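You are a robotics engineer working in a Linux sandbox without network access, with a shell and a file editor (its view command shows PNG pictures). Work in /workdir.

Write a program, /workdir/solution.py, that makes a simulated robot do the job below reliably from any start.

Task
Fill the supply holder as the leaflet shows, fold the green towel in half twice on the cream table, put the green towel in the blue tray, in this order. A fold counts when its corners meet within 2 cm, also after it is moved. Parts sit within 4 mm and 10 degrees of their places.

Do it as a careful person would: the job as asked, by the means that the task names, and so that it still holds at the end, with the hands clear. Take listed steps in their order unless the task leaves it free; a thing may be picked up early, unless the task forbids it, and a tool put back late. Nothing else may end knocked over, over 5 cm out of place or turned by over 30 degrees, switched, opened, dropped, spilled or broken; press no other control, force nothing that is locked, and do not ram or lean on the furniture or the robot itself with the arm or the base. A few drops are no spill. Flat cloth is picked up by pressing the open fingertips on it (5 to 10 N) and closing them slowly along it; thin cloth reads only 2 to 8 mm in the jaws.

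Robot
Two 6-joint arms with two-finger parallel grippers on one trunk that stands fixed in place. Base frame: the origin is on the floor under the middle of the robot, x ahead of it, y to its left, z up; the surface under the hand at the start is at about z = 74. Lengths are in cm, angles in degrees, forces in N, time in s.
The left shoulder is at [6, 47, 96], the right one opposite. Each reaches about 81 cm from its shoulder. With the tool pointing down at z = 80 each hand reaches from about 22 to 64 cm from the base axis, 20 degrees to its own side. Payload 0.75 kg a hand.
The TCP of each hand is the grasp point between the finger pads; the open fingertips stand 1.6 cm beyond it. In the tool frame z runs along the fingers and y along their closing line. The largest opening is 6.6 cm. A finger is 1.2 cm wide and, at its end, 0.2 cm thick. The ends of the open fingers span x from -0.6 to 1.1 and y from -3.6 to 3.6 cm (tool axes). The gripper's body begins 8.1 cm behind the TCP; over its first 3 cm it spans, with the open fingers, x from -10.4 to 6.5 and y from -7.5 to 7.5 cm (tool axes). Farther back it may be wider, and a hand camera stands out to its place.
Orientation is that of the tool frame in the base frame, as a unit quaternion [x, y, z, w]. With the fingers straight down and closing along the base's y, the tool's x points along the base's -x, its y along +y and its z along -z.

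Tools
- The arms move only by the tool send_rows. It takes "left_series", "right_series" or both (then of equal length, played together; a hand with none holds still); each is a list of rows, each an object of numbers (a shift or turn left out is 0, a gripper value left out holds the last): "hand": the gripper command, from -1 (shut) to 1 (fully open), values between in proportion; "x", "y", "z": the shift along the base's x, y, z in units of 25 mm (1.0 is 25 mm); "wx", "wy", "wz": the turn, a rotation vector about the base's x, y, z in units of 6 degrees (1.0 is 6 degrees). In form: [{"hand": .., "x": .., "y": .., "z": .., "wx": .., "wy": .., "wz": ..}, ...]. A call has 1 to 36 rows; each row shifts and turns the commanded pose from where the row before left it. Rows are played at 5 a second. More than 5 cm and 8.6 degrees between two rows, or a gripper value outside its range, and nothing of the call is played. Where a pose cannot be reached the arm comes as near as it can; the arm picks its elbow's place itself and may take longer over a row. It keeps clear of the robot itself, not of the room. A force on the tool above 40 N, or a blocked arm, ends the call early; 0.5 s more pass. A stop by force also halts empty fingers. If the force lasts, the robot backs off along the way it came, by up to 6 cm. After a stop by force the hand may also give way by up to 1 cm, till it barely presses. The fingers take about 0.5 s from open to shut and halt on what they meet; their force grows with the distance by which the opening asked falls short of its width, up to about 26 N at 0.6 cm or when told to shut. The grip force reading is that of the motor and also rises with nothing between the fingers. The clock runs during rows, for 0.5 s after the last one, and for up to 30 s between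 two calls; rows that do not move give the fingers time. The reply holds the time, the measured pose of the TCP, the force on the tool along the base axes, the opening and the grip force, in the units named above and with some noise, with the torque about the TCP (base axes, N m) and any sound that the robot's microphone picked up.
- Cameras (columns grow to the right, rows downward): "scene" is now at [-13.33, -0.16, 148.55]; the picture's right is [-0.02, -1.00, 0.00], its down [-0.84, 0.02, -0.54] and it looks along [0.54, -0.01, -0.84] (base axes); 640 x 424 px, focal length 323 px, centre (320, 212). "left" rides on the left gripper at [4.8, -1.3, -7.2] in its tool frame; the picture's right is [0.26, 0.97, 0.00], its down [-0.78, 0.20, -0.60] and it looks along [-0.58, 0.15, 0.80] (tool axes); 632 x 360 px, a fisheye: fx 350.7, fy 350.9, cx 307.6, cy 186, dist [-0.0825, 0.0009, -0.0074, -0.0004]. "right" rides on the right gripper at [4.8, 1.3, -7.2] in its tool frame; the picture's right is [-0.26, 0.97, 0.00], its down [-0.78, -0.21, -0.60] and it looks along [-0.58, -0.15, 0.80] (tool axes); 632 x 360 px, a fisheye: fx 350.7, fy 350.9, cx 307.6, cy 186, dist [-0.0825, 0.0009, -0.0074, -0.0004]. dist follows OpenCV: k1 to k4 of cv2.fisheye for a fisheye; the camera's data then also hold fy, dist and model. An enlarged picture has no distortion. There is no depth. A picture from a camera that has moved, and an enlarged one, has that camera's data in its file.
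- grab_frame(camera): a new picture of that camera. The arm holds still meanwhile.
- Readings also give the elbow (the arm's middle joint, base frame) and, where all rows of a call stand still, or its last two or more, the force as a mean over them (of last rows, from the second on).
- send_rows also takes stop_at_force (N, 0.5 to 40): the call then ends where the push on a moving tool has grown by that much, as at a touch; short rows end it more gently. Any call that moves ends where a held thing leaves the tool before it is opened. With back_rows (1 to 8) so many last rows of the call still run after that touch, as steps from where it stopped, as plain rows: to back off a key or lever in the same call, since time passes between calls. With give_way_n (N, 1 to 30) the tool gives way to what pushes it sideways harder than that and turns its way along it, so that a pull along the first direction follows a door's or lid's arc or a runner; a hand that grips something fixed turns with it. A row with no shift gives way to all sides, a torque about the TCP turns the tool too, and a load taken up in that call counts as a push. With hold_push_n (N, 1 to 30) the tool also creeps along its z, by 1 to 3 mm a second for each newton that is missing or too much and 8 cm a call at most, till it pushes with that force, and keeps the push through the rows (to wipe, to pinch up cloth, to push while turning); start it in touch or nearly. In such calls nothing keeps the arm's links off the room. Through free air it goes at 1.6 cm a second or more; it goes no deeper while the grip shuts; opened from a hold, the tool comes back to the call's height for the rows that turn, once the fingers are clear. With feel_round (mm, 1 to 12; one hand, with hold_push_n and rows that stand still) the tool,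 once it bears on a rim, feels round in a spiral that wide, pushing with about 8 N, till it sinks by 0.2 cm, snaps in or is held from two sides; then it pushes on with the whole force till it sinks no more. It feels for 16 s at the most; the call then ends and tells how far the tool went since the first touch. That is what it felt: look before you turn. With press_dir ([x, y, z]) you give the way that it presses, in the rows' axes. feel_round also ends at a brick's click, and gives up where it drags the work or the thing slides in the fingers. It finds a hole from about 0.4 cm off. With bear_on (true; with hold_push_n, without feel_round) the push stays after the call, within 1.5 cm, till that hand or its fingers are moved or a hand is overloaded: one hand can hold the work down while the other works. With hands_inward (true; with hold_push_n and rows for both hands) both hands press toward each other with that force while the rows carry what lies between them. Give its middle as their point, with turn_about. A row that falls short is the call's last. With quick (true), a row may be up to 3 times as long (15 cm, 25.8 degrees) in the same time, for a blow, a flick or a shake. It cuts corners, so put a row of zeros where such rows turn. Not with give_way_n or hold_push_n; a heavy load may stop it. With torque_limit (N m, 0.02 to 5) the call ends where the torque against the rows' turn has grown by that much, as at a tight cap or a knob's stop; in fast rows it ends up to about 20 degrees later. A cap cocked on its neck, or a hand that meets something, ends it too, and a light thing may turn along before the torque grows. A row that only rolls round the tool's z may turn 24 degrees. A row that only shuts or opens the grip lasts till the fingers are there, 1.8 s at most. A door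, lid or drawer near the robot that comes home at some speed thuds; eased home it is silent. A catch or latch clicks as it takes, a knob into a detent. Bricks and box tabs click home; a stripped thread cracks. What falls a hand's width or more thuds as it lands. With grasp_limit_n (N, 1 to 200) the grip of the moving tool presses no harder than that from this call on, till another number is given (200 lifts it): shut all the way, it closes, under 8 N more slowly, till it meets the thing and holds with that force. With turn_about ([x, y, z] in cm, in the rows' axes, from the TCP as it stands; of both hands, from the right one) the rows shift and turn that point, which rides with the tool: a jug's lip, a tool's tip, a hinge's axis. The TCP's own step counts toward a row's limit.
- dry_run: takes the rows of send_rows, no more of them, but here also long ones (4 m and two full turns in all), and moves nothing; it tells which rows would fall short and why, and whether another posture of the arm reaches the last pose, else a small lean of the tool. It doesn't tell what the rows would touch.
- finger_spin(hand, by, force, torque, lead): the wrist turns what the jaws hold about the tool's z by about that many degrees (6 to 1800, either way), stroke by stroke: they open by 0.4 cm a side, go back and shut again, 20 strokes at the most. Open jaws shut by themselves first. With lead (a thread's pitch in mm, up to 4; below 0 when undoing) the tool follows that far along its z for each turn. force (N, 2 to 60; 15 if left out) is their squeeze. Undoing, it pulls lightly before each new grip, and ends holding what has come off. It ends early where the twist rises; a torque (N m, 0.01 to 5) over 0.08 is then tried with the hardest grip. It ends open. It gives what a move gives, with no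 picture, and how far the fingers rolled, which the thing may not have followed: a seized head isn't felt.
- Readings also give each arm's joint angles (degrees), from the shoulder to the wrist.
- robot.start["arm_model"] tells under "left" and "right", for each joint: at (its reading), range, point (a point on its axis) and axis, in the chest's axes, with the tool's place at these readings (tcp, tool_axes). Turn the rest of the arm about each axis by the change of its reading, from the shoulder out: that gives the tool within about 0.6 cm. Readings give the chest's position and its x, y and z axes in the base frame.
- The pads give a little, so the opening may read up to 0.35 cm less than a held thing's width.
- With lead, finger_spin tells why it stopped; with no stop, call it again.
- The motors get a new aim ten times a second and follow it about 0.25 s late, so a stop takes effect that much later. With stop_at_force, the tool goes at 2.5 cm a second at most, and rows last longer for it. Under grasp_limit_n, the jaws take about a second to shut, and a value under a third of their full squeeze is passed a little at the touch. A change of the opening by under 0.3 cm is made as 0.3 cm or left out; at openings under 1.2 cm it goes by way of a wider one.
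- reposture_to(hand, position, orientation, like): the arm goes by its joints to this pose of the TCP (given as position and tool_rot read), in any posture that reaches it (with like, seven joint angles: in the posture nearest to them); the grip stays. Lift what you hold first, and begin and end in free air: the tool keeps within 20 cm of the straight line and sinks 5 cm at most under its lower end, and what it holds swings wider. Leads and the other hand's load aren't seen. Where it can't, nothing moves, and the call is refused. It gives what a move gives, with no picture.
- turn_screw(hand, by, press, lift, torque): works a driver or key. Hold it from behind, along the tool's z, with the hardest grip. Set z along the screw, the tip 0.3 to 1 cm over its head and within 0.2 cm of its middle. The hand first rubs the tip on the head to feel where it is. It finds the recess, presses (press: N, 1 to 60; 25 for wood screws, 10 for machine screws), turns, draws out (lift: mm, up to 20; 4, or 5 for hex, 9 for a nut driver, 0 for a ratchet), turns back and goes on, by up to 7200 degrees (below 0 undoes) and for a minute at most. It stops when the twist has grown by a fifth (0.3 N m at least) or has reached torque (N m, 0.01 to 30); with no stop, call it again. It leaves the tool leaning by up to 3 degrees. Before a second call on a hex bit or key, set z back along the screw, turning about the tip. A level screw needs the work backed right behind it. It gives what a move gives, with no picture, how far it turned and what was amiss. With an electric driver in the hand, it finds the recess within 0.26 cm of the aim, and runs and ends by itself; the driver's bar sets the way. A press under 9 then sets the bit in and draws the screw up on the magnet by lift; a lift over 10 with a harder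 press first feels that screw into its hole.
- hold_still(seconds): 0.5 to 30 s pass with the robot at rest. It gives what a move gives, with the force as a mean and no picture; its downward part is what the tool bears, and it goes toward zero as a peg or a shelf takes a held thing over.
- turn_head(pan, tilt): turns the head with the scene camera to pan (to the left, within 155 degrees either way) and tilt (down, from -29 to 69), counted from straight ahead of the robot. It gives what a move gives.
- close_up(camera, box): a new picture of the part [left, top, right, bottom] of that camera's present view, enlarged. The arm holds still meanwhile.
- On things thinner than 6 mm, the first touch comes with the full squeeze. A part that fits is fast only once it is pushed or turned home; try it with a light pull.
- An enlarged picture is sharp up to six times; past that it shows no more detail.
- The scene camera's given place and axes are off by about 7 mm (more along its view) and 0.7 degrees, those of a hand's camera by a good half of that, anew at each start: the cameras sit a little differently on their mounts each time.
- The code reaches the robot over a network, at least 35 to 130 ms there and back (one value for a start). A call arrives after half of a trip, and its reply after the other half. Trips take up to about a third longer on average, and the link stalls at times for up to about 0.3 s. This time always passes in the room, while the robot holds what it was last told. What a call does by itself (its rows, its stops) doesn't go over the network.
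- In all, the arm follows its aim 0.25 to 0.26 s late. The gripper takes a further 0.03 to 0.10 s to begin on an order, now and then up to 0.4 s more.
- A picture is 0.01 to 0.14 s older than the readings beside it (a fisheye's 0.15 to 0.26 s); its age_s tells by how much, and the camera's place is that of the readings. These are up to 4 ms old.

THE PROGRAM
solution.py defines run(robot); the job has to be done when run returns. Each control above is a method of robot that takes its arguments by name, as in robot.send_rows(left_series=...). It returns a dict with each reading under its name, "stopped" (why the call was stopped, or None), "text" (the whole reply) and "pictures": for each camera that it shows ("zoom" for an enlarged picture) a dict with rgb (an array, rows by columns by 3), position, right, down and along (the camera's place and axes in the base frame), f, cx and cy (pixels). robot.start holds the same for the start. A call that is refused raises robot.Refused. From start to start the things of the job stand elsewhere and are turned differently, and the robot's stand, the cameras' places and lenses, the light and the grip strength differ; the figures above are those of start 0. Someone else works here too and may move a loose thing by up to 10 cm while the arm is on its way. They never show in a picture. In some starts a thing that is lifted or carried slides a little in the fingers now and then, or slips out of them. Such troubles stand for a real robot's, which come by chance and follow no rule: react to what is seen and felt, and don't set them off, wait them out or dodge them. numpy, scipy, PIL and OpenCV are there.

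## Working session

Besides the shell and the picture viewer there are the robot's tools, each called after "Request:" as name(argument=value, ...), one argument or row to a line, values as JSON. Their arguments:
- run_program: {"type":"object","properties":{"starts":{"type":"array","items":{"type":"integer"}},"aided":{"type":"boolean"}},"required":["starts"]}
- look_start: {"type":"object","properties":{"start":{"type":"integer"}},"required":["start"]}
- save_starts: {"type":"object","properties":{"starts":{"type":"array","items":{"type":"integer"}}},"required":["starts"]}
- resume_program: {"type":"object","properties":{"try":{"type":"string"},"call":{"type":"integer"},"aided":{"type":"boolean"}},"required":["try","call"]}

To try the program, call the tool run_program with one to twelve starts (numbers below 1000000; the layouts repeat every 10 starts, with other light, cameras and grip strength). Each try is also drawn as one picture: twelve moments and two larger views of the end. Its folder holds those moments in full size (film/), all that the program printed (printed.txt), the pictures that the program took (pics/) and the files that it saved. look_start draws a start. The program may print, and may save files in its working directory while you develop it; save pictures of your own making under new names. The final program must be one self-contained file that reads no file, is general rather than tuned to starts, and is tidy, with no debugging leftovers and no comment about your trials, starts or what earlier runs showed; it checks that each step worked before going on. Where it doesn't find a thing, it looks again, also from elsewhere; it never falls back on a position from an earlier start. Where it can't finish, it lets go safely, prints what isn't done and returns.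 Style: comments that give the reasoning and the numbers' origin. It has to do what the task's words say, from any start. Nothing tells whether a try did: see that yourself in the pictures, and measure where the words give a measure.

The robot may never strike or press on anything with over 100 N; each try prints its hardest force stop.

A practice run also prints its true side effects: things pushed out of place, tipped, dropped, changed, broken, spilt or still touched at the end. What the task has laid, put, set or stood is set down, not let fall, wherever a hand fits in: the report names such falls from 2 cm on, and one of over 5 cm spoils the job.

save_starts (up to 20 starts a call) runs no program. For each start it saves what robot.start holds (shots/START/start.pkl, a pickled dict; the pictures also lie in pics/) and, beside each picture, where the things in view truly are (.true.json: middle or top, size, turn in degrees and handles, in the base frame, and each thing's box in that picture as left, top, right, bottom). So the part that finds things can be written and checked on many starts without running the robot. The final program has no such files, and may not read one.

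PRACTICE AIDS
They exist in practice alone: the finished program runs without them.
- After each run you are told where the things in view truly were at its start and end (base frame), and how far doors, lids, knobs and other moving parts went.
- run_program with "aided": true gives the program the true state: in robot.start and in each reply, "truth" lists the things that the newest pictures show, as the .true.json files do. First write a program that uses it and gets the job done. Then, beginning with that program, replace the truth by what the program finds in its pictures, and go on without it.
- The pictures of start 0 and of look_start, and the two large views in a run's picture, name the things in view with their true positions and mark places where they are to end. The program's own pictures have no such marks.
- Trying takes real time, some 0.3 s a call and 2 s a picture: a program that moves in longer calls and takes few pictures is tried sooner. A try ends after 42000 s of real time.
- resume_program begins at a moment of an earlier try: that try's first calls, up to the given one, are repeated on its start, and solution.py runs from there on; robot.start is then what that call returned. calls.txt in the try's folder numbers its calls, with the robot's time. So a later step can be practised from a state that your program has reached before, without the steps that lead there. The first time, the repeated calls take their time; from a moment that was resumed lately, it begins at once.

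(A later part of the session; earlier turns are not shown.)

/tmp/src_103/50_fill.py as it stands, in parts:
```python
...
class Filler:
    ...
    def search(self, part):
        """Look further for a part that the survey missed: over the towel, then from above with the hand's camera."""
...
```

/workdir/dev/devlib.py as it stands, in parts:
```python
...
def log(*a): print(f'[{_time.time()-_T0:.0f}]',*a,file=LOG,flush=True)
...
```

View /tmp/m.jpg

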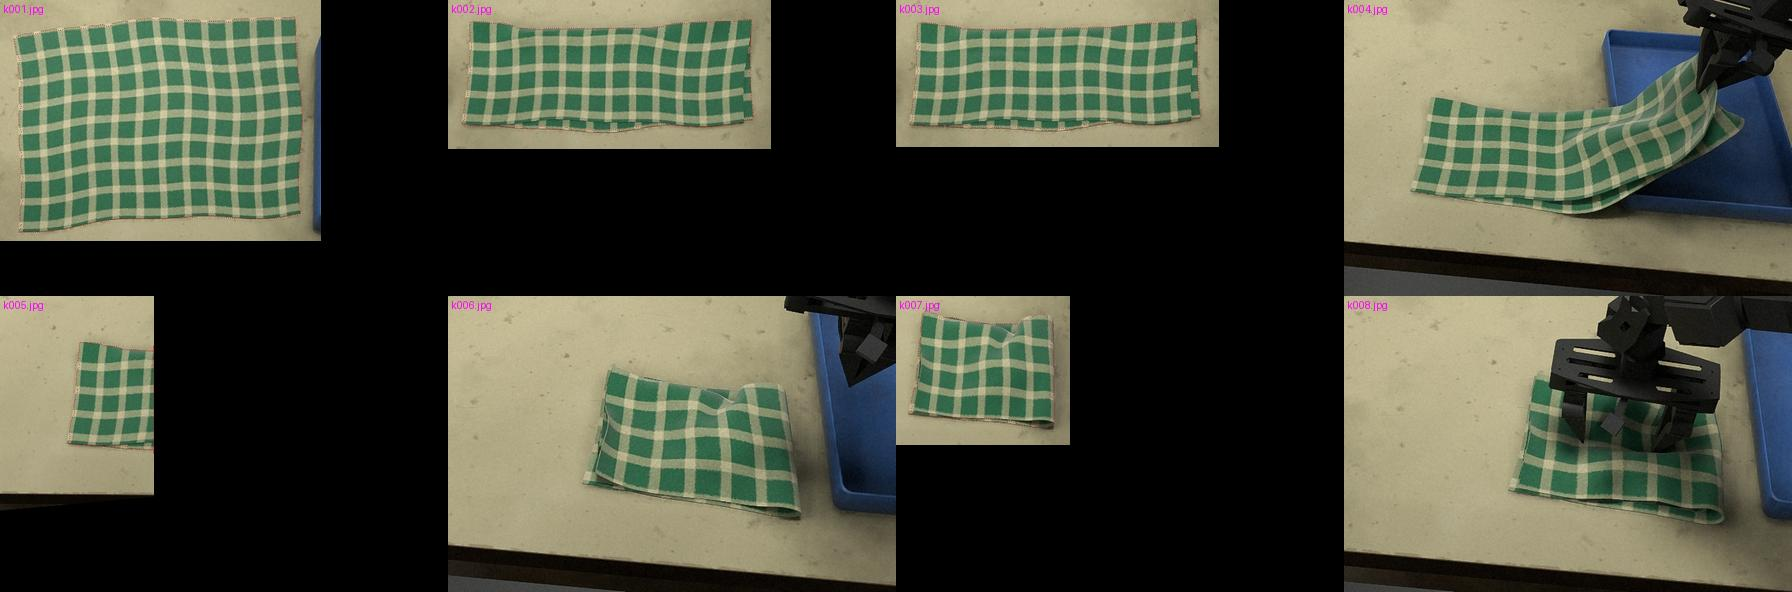

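```bash
cd /workdir && cat > dev/t7.py <<'E'
import glob,re,sys,numpy as np
def C(l):
    m=re.search(r'\[(\S+), (\S+), (\S+)\]\+(\[\[.*\]\]) max (\S+)',l); return (np.array(eval(m.group(4))),float(m.group(5))) if m else (np.zeros((3,3)),0)
f=lambda c:' '.join('%4.1f'%v for v in c)
for n in sys.argv[1:]:
  for d in sorted(glob.glob(f'runs/{n}_*')):
    try: L=open(d+'/log.txt').read().split('\n')
    except: continue
    g=lambda p,k=0:([l for l in L if p in l] or [''])[k]
    if not g('SEEN folded twice') or 'no truth' in g('SEEN folded twice'): continue
    s=C(g('SEEN folded once',-1))[0]; sh=C(g('REC shut'))[0]; lv=C(g('REC level'))[0]; fo,m=C(g('SEEN folded twice'))
    num=lambda l,k:re.search(k+r' (\S+)',l).group(1)
    print(d[5:8],d[-3:],'strip C3',f(s[2][:2]),'C2-C1',f((s[1]-s[0])[:2]),'| in',num(g('SW level'),' in'),num(g('SW end'),' in'),'w',num(g('SW end'),' w'),'| shut C1',f(sh[0]-s[0]),'C2',f(sh[1]-s[1]),'| turn',num(g('  turn'),'turn'),'| C1',f(fo[0][:2]),'C2',f(fo[1]),'C3',f(fo[2][:2]),m)
E
python3 dev/t7.py 090 091 097 098 099 100 101 102 104 105
```

```text
090 390 strip C3  0.2 -1.3 C2-C1  0.2 -1.3 | in 5.42 5.45 w 0.27 | shut C1  3.7  2.0  2.3 C2  5.3  2.7 -0.1 | turn -4.1 | C1  0.6 -0.1 C2  0.6 -0.5  1.2 C3  0.2 -1.5 1.7
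090 391 strip C3  0.4 -1.4 C2-C1  0.3 -1.2 | in 5.14 5.49 w 0.31 | shut C1  2.0  2.2  2.9 C2  3.1  2.2  0.5 | turn -1.0 | C1  0.3 -0.3 C2  0.3 -0.7  1.2 C3  0.5 -1.3 1.4
090 392 strip C3  0.7 -1.4 C2-C1  0.4 -1.3 | in 5.19 5.47 w 0.27 | shut C1  1.7  2.1  3.2 C2  3.1  2.3  0.0 | turn -3.1 | C1  0.4 -0.3 C2  0.5 -0.7  1.2 C3  0.6 -1.5 1.6
090 393 strip C3  0.4 -1.5 C2-C1  0.3 -1.2 | in 5.46 5.78 w 0.68 | shut C1  3.0  2.2  3.0 C2  4.7  2.5  0.4 | turn -4.1 | C1  0.2 -0.1 C2  0.3 -0.5  0.9 C3  0.4 -1.4 1.5
090 394 strip C3  0.0 -1.6 C2-C1  0.3 -1.4 | in 5.23 5.58 w 0.62 | shut C1  2.2  1.2  2.2 C2  3.0  1.4 -0.1 | turn -6.2 | C1 -0.3 -0.8 C2 -0.4 -1.0  0.7 C3  0.0 -1.4 1.4
090 395 strip C3  0.3 -1.4 C2-C1  0.3 -1.3 | in 5.26 5.46 w 0.62 | shut C1  3.3  2.0  1.9 C2  3.9  2.2  0.7 | turn -4.1 | C1 -0.1 -0.7 C2 -0.1 -1.0  1.0 C3  0.1 -1.5 1.5
090 396 strip C3  0.1 -1.4 C2-C1  0.3 -1.3 | in 5.12 5.12 w 0.5 | shut C1  2.6  1.4  2.7 C2  3.9  1.4 -0.1 | turn -4.1 | C1  0.2 -0.5 C2  0.0 -1.0  0.8 C3  0.2 -1.2 1.3
090 397 strip C3  0.3 -1.4 C2-C1  0.3 -1.3 | in 5.05 5.01 w 0.31 | shut C1  2.0  2.1  2.7 C2  3.7  1.6 -0.1 | turn -4.1 | C1 -0.1 -1.1 C2 -0.1 -1.2  0.8 C3  0.4 -1.4 1.5
090 398 strip C3  0.7 -1.4 C2-C1  0.2 -1.2 | in 5.24 5.41 w 0.28 | shut C1  2.1  2.0  2.9 C2  3.5  1.7  0.0 | turn -2.0 | C1  0.3 -0.2 C2  0.0 -0.6  0.7 C3  0.8 -1.2 1.5
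090 399 strip C3  0.3 -1.3 C2-C1  0.2 -1.4 | in 5.3 5.49 w 0.62 | shut C1  3.4  1.8  2.3 C2  3.5  1.4  0.4 | turn -5.2 | C1  0.1 -0.2 C2 -0.4 -0.7  0.9 C3  0.2 -1.4 1.4
090 407 strip C3  0.2 -1.6 C2-C1  0.2 -1.3 | in 5.39 5.47 w 0.27 | shut C1  3.4  1.7  1.4 C2  4.2  1.5 -0.2 | turn -6.2 | C1  0.0 -0.7 C2 -0.2 -1.2  0.8 C3  0.3 -1.4 1.5
090 417 strip C3  0.4 -1.5 C2-C1  0.4 -1.3 | in 5.07 5.11 w 0.3 | shut C1  2.4  2.3  2.7 C2  3.9  2.7  0.0 | turn -4.1 | C1  0.6 -0.1 C2  0.6 -0.5  1.1 C3  0.3 -1.4 1.5
091 420 strip C3 -0.1 -1.5 C2-C1  0.2 -1.3 | in 5.39 6.0 w 0.73 | shut C1  2.8  1.5  2.7 C2  4.3  1.3 -0.1 | turn -9.3 | C1  0.3 -0.1 C2 -0.3 -0.8  0.8 C3  0.0 -1.4 1.4
091 422 strip C3  0.1 -1.5 C2-C1  0.3 -1.3 | in 5.31 5.3 w 0.28 | shut C1  2.8  1.2  2.1 C2  3.7  1.8  0.6 | turn -5.2 | C1  0.2 -0.4 C2  0.1 -0.8  1.1 C3  0.3 -1.3 1.4
091 424 strip C3  0.0 -1.4 C2-C1  0.2 -1.2 | in 5.43 5.6 w 0.28 | shut C1  2.8  1.6  2.0 C2  3.4  1.9 -0.2 | turn -8.3 | C1  0.2 -0.4 C2  0.0 -0.8  1.0 C3  0.1 -1.2 1.3
091 425 strip C3  0.1 -1.5 C2-C1  0.2 -1.2 | in 5.21 5.65 w 0.68 | shut C1  1.9  2.4  3.1 C2  3.2  1.5  0.3 | turn -4.1 | C1  0.1 -0.6 C2  0.0 -0.9  0.9 C3  0.2 -1.3 1.3
091 426 strip C3  0.3 -1.3 C2-C1  0.2 -1.1 | in 5.08 5.33 w 0.65 | shut C1  2.6  1.6  2.9 C2  3.8  1.4 -0.1 | turn -4.1 | C1  0.2 -0.3 C2 -0.1 -0.8  0.7 C3  0.2 -1.2 1.2
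091 427 strip C3  0.2 -1.4 C2-C1  0.4 -1.2 | in 5.55 5.74 w 0.27 | shut C1  2.7  2.9  3.0 C2  4.6  3.0 -0.1 | turn -7.2 | C1  0.2 -0.5 C2  0.5 -0.6  1.2 C3  0.2 -1.3 1.5
091 428 strip C3  0.1 -1.6 C2-C1  0.2 -1.3 | in 5.24 5.58 w 0.33 | shut C1  2.1  1.8  2.5 C2  3.2  2.0  0.6 | turn -5.2 | C1  0.4 -0.3 C2  0.3 -0.9  1.3 C3  0.1 -1.5 1.6
091 429 strip C3  0.2 -1.5 C2-C1  0.2 -1.3 | in 5.15 5.41 w 0.84 | shut C1  1.9  3.2  3.5 C2  3.4  1.3  0.2 | turn -5.2 | C1 -0.2 -0.5 C2 -0.5 -0.9  0.8 C3  0.2 -1.4 1.4
091 432 strip C3 -0.2 -1.7 C2-C1  0.2 -1.4 | in 5.36 5.52 w 0.28 | shut C1  2.0  1.6  2.3 C2  3.4  1.4  0.0 | turn -6.2 | C1  0.2 -0.4 C2 -0.2 -0.9  0.8 C3  0.0 -1.4 1.4
091 437 strip C3  0.4 -1.4 C2-C1  0.2 -1.3 | in 5.4 5.73 w 0.7 | shut C1  2.4  1.7  3.0 C2  3.8  1.2  0.0 | turn -7.2 | C1 -0.1 -0.5 C2 -0.3 -0.9  0.9 C3  0.2 -1.5 1.5
100 447 strip C3  1.2 -1.2 C2-C1  0.2 -1.2 | in 5.23 5.54 w 0.66 | shut C1  2.5  2.2  3.2 C2  4.5  1.3  0.0 | turn -2.0 | C1  0.2 -14.6 C2  0.1 -15.6  0.5 C3  1.4 -1.1 15.6
100 514 strip C3  0.2 -1.4 C2-C1  0.3 -1.3 | in 5.36 5.63 w 0.62 | shut C1  1.9  3.2  3.5 C2  3.2  2.4  0.8 | turn -5.2 | C1  0.2 -0.5 C2  0.2 -1.0  1.2 C3  0.3 -1.4 1.6
100 517 strip C3  0.3 -1.7 C2-C1  0.3 -1.3 | in 5.49 5.51 w 0.32 | shut C1  2.4  2.5  3.1 C2  4.2  2.6  0.4 | turn -8.3 | C1  0.2 -0.6 C2  0.4 -0.9  1.0 C3  0.4 -1.4 1.5
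100 518 strip C3  0.0 -1.6 C2-C1  0.2 -1.3 | in 5.2 5.62 w 0.26 | shut C1  2.4  1.9  1.0 C2  3.4  1.6 -0.1 | turn -4.1 | C1  0.5 -0.6 C2  0.1 -1.1  0.8 C3  0.4 -1.3 1.4
100 519 strip C3  0.1 -1.6 C2-C1  0.2 -1.2 | in 5.25 5.74 w 0.29 | shut C1  3.6  2.2  2.1 C2  4.1  1.8 -0.1 | turn -4.1 | C1  0.1 -0.4 C2 -0.2 -0.9  0.9 C3  0.2 -1.3 1.3
100 523 strip C3  0.5 -1.5 C2-C1  0.2 -1.1 | in 5.24 5.16 w 0.26 | shut C1  3.4  1.5  1.2 C2  3.9  1.3  0.0 | turn -2.0 | C1 -0.1 -0.6 C2 -0.3 -1.1  0.6 C3  0.6 -1.2 1.4
100 527 strip C3  0.2 -1.5 C2-C1  0.4 -1.4 | in 5.43 5.74 w 0.28 | shut C1  2.6  2.3  3.0 C2  4.3  1.5  0.0 | turn -9.3 | C1 -0.5 -0.9 C2 -0.5 -1.2  0.6 C3  0.0 -1.5 1.5
100 528 strip C3  0.4 -1.4 C2-C1  0.4 -1.3 | in 5.39 5.5 w 0.32 | shut C1  2.3  2.6  3.2 C2  3.9  2.6  0.4 | turn -5.2 | C1  0.4 -0.5 C2  0.6 -0.9  1.2 C3  0.4 -1.5 1.6
100 531 strip C3  0.1 -1.4 C2-C1  0.4 -1.3 | in 5.32 5.46 w 0.27 | shut C1  2.2  1.9  2.8 C2  3.4  1.8 -0.1 | turn -4.1 | C1  0.0 -0.2 C2 -0.2 -0.7  0.8 C3  0.2 -1.3 1.3
100 536 strip C3  0.1 -1.5 C2-C1  0.2 -1.2 | in 5.52 5.65 w 0.44 | shut C1  2.6  2.3  2.9 C2  3.9  2.5  0.5 | turn -7.2 | C1  0.6 -0.7 C2  0.7 -1.0  1.1 C3  0.2 -1.3 1.6
100 539 strip C3  0.2 -1.4 C2-C1  0.2 -1.2 | in 5.53 5.45 w 0.32 | shut C1  2.2  3.5  3.3 C2  4.0  2.8 -0.1 | turn -4.1 | C1  0.0 -0.8 C2  0.2 -1.0  1.2 C3  0.2 -1.3 1.6
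100 550 strip C3  0.2 -1.4 C2-C1  0.2 -1.2 | in 5.32 5.56 w 0.29 | shut C1  3.3  1.9  2.3 C2  4.2  2.3  0.0 | turn -7.2 | C1  0.4 -0.2 C2  0.2 -0.8  1.3 C3  0.1 -1.5 1.6
102 415 strip C3  0.2 -1.5 C2-C1  0.4 -1.3 | in 5.06 5.63 w 0.3 | shut C1  1.9  2.2  3.1 C2  3.3  2.2  0.4 | turn -7.2 | C1  0.5 -0.1 C2  0.6 -0.6  1.1 C3  0.2 -1.3 1.4
102 446 strip C3  0.1 -1.3 C2-C1  0.3 -1.2 | in 5.37 5.59 w 0.29 | shut C1  3.5  1.9  1.6 C2  3.8  2.1  0.2 | turn -5.2 | C1  0.4 -0.3 C2  0.3 -0.9  1.0 C3  0.1 -1.3 1.4
102 447 strip C3  0.3 -1.6 C2-C1  0.5 -1.4 | in 5.25 5.32 w 0.33 | shut C1  2.6  1.5  1.7 C2  3.8  2.5  0.0 | turn -5.2 | C1 -0.1 -1.1 C2  0.3 -1.1  1.1 C3  0.3 -1.6 1.6
102 517 strip C3  0.2 -1.4 C2-C1  0.3 -1.2 | in 5.27 5.45 w 0.83 | shut C1  3.2  2.8  3.0 C2  4.6  2.4  0.9 | turn -3.1 | C1  0.8 -0.5 C2  0.9 -1.2  0.9 C3  0.4 -1.3 1.7
102 518 strip C3  0.2 -1.5 C2-C1  0.4 -1.3 | in 5.39 5.66 w 0.26 | shut C1  2.2  2.0  3.0 C2  3.6  1.9  0.0 | turn -5.2 | C1  0.1 -0.9 C2  0.1 -1.4  1.1 C3  0.2 -1.5 1.8
102 527 strip C3  0.3 -1.4 C2-C1  0.3 -1.3 | in 5.42 5.76 w 0.72 | shut C1  3.0  2.8  3.4 C2  4.2  2.0 -0.1 | turn -8.3 | C1 -0.4 -1.5 C2 -0.6 -1.9  1.1 C3  0.2 -1.4 2.3
104 460 strip C3  0.0 -1.5 C2-C1  0.2 -1.2 | in 5.14 5.4 w 0.29 | shut C1  3.1  2.0  2.4 C2  3.4  1.6 -0.1 | turn -5.2 | C1  0.0 -0.1 C2 -0.3 -0.6  0.9 C3  0.1 -1.3 1.3
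104 461 strip C3  0.0 -1.6 C2-C1  0.2 -1.3 | in 5.14 5.51 w 0.26 | shut C1  2.4  2.0  2.6 C2  3.5  1.5 -0.1 | turn -5.2 | C1  0.4 -0.4 C2  0.2 -0.8  0.6 C3  0.1 -1.4 1.4
104 462 strip C3  0.4 -1.5 C2-C1  0.3 -1.3 | in 5.31 5.6 w 0.34 | shut C1  1.7  2.6  3.2 C2  3.2  2.5  0.4 | turn -4.1 | C1  0.0 -0.7 C2  0.2 -1.0  1.2 C3  0.4 -1.4 1.6
104 463 strip C3  0.2 -1.4 C2-C1  0.2 -1.3 | in 5.23 5.35 w 0.27 | shut C1  2.9  1.7  2.1 C2  3.1  1.8  0.0 | turn -6.2 | C1 -0.1 -0.3 C2 -0.4 -0.9  1.1 C3  0.1 -1.4 1.5
104 464 strip C3  0.2 -1.5 C2-C1  0.4 -1.2 | in 5.17 5.21 w 0.26 | shut C1  2.2  2.3  3.2 C2  3.7  1.5 -0.1 | turn -7.2 | C1  0.1  0.0 C2  0.1 -0.5  1.1 C3  0.1 -1.5 1.5
104 465 strip C3  0.2 -1.4 C2-C1  0.2 -1.2 | in 5.2 5.52 w 0.28 | shut C1  2.5  2.7  1.3 C2  4.3  2.4 -0.1 | turn -6.2 | C1  0.9  0.1 C2  0.7 -0.4  1.0 C3  0.2 -1.3 1.6
104 466 strip C3  0.0 -1.3 C2-C1  0.2 -1.4 | in 5.32 5.22 w 0.29 | shut C1  2.5  1.6  2.8 C2  4.4  1.4 -0.1 | turn -7.2 | C1 -0.2 -0.6 C2  0.1 -1.0  0.9 C3 -0.1 -1.3 1.3
104 467 strip C3  0.1 -1.4 C2-C1  0.1 -1.2 | in 5.22 5.51 w 0.76 | shut C1  2.4  2.4  3.3 C2  3.6  2.2  0.7 | turn -5.2 | C1  0.3 -0.6 C2  0.4 -0.9  1.0 C3  0.2 -1.2 1.4
105 468 strip C3  0.2 -1.5 C2-C1  0.3 -1.2 | in 5.29 5.56 w 0.31 | shut C1  2.4  2.0  2.6 C2  3.6  2.7 -0.1 | turn -4.1 | C1  0.5 -0.4 C2  0.5 -0.9  1.3 C3  0.3 -1.3 1.7
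105 469 strip C3 -0.1 -1.6 C2-C1  0.3 -1.3 | in 5.16 5.53 w 0.29 | shut C1  2.7  2.5  3.1 C2  3.7  2.5  0.0 | turn -8.3 | C1  0.4 -0.5 C2  0.5 -0.9  1.2 C3  0.0 -1.4 1.6
105 470 strip C3  0.1 -1.7 C2-C1  0.1 -1.2 | in 5.49 5.65 w 0.27 | shut C1  3.7  1.8  2.5 C2  4.4  2.4  0.0 | turn -5.2 | C1  0.1 -0.5 C2  0.1 -1.0  1.1 C3  0.1 -1.5 1.5
105 471 strip C3  0.2 -1.5 C2-C1  0.2 -1.3 | in 5.28 5.57 w 0.29 | shut C1  1.9  1.7  2.3 C2  3.1  1.6 -0.1 | turn -3.1 | C1  0.4 -0.3 C2  0.1 -0.7  0.9 C3  0.2 -1.4 1.4
105 472 strip C3  0.4 -1.5 C2-C1  0.4 -1.4 | in 5.14 5.57 w 0.34 | shut C1  1.6  2.0  2.8 C2  3.0  1.9 -0.1 | turn -3.1 | C1 -0.2 -0.6 C2 -0.3 -1.1  0.9 C3  0.3 -1.5 1.5
105 473 strip C3  0.2 -1.5 C2-C1  0.2 -1.3 | in 5.15 5.3 w 0.67 | shut C1  2.4  1.6  2.8 C2  3.6  1.3 -0.1 | turn -4.1 | C1 -0.3 -0.4 C2 -0.5 -0.8  0.6 C3  0.2 -1.3 1.3
105 474 strip C3  0.3 -1.3 C2-C1  0.4 -1.3 | in 5.5 5.79 w 0.26 | shut C1  2.2  2.2  3.3 C2  3.7  1.9  0.1 | turn -5.2 | C1  6.4 -1.7 C2  0.2 -0.9  0.5 C3  0.3 -1.3 6.6
105 475 strip C3  0.3 -1.4 C2-C1  0.4 -1.4 | in 5.24 5.46 w 0.3 | shut C1  2.0  2.4  3.1 C2  3.5  2.7  0.0 | turn -5.2 | C1  0.3  0.1 C2  0.4 -0.3  1.4 C3  0.1 -1.5 1.9
105 476 strip C3  0.4 -1.5 C2-C1  0.3 -1.3 | in 5.26 5.41 w 0.28 | shut C1  2.9  2.4  2.9 C2  4.0  1.9 -0.1 | turn -5.2 | C1  0.5 -0.4 C2  0.3 -0.7  1.1 C3  0.3 -1.5 1.5
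105 477 strip C3  0.6 -1.3 C2-C1  0.2 -1.1 | in 5.18 5.24 w 0.65 | shut C1  2.7  1.8  2.9 C2  4.1  1.4  0.2 | turn -3.1 | C1 -0.2 -0.9 C2 -0.2 -1.2  0.7 C3  0.5 -1.3 1.4
105 478 strip C3  0.1 -1.5 C2-C1  0.2 -1.3 | in 5.19 5.37 w 0.27 | shut C1  2.3  1.7  2.2 C2  3.3  1.8 -0.2 | turn -4.1 | C1  0.5  0.0 C2  0.2 -0.5  1.1 C3  0.1 -1.3 1.4
105 479 strip C3  0.1 -1.6 C2-C1  0.2 -1.3 | in 5.3 5.5 w 0.29 | shut C1  2.3  3.5  3.4 C2  4.4  2.6 -0.1 | turn -5.2 | C1  0.2 -0.8 C2  0.3 -1.2  1.2 C3  0.2 -1.3 1.7
```

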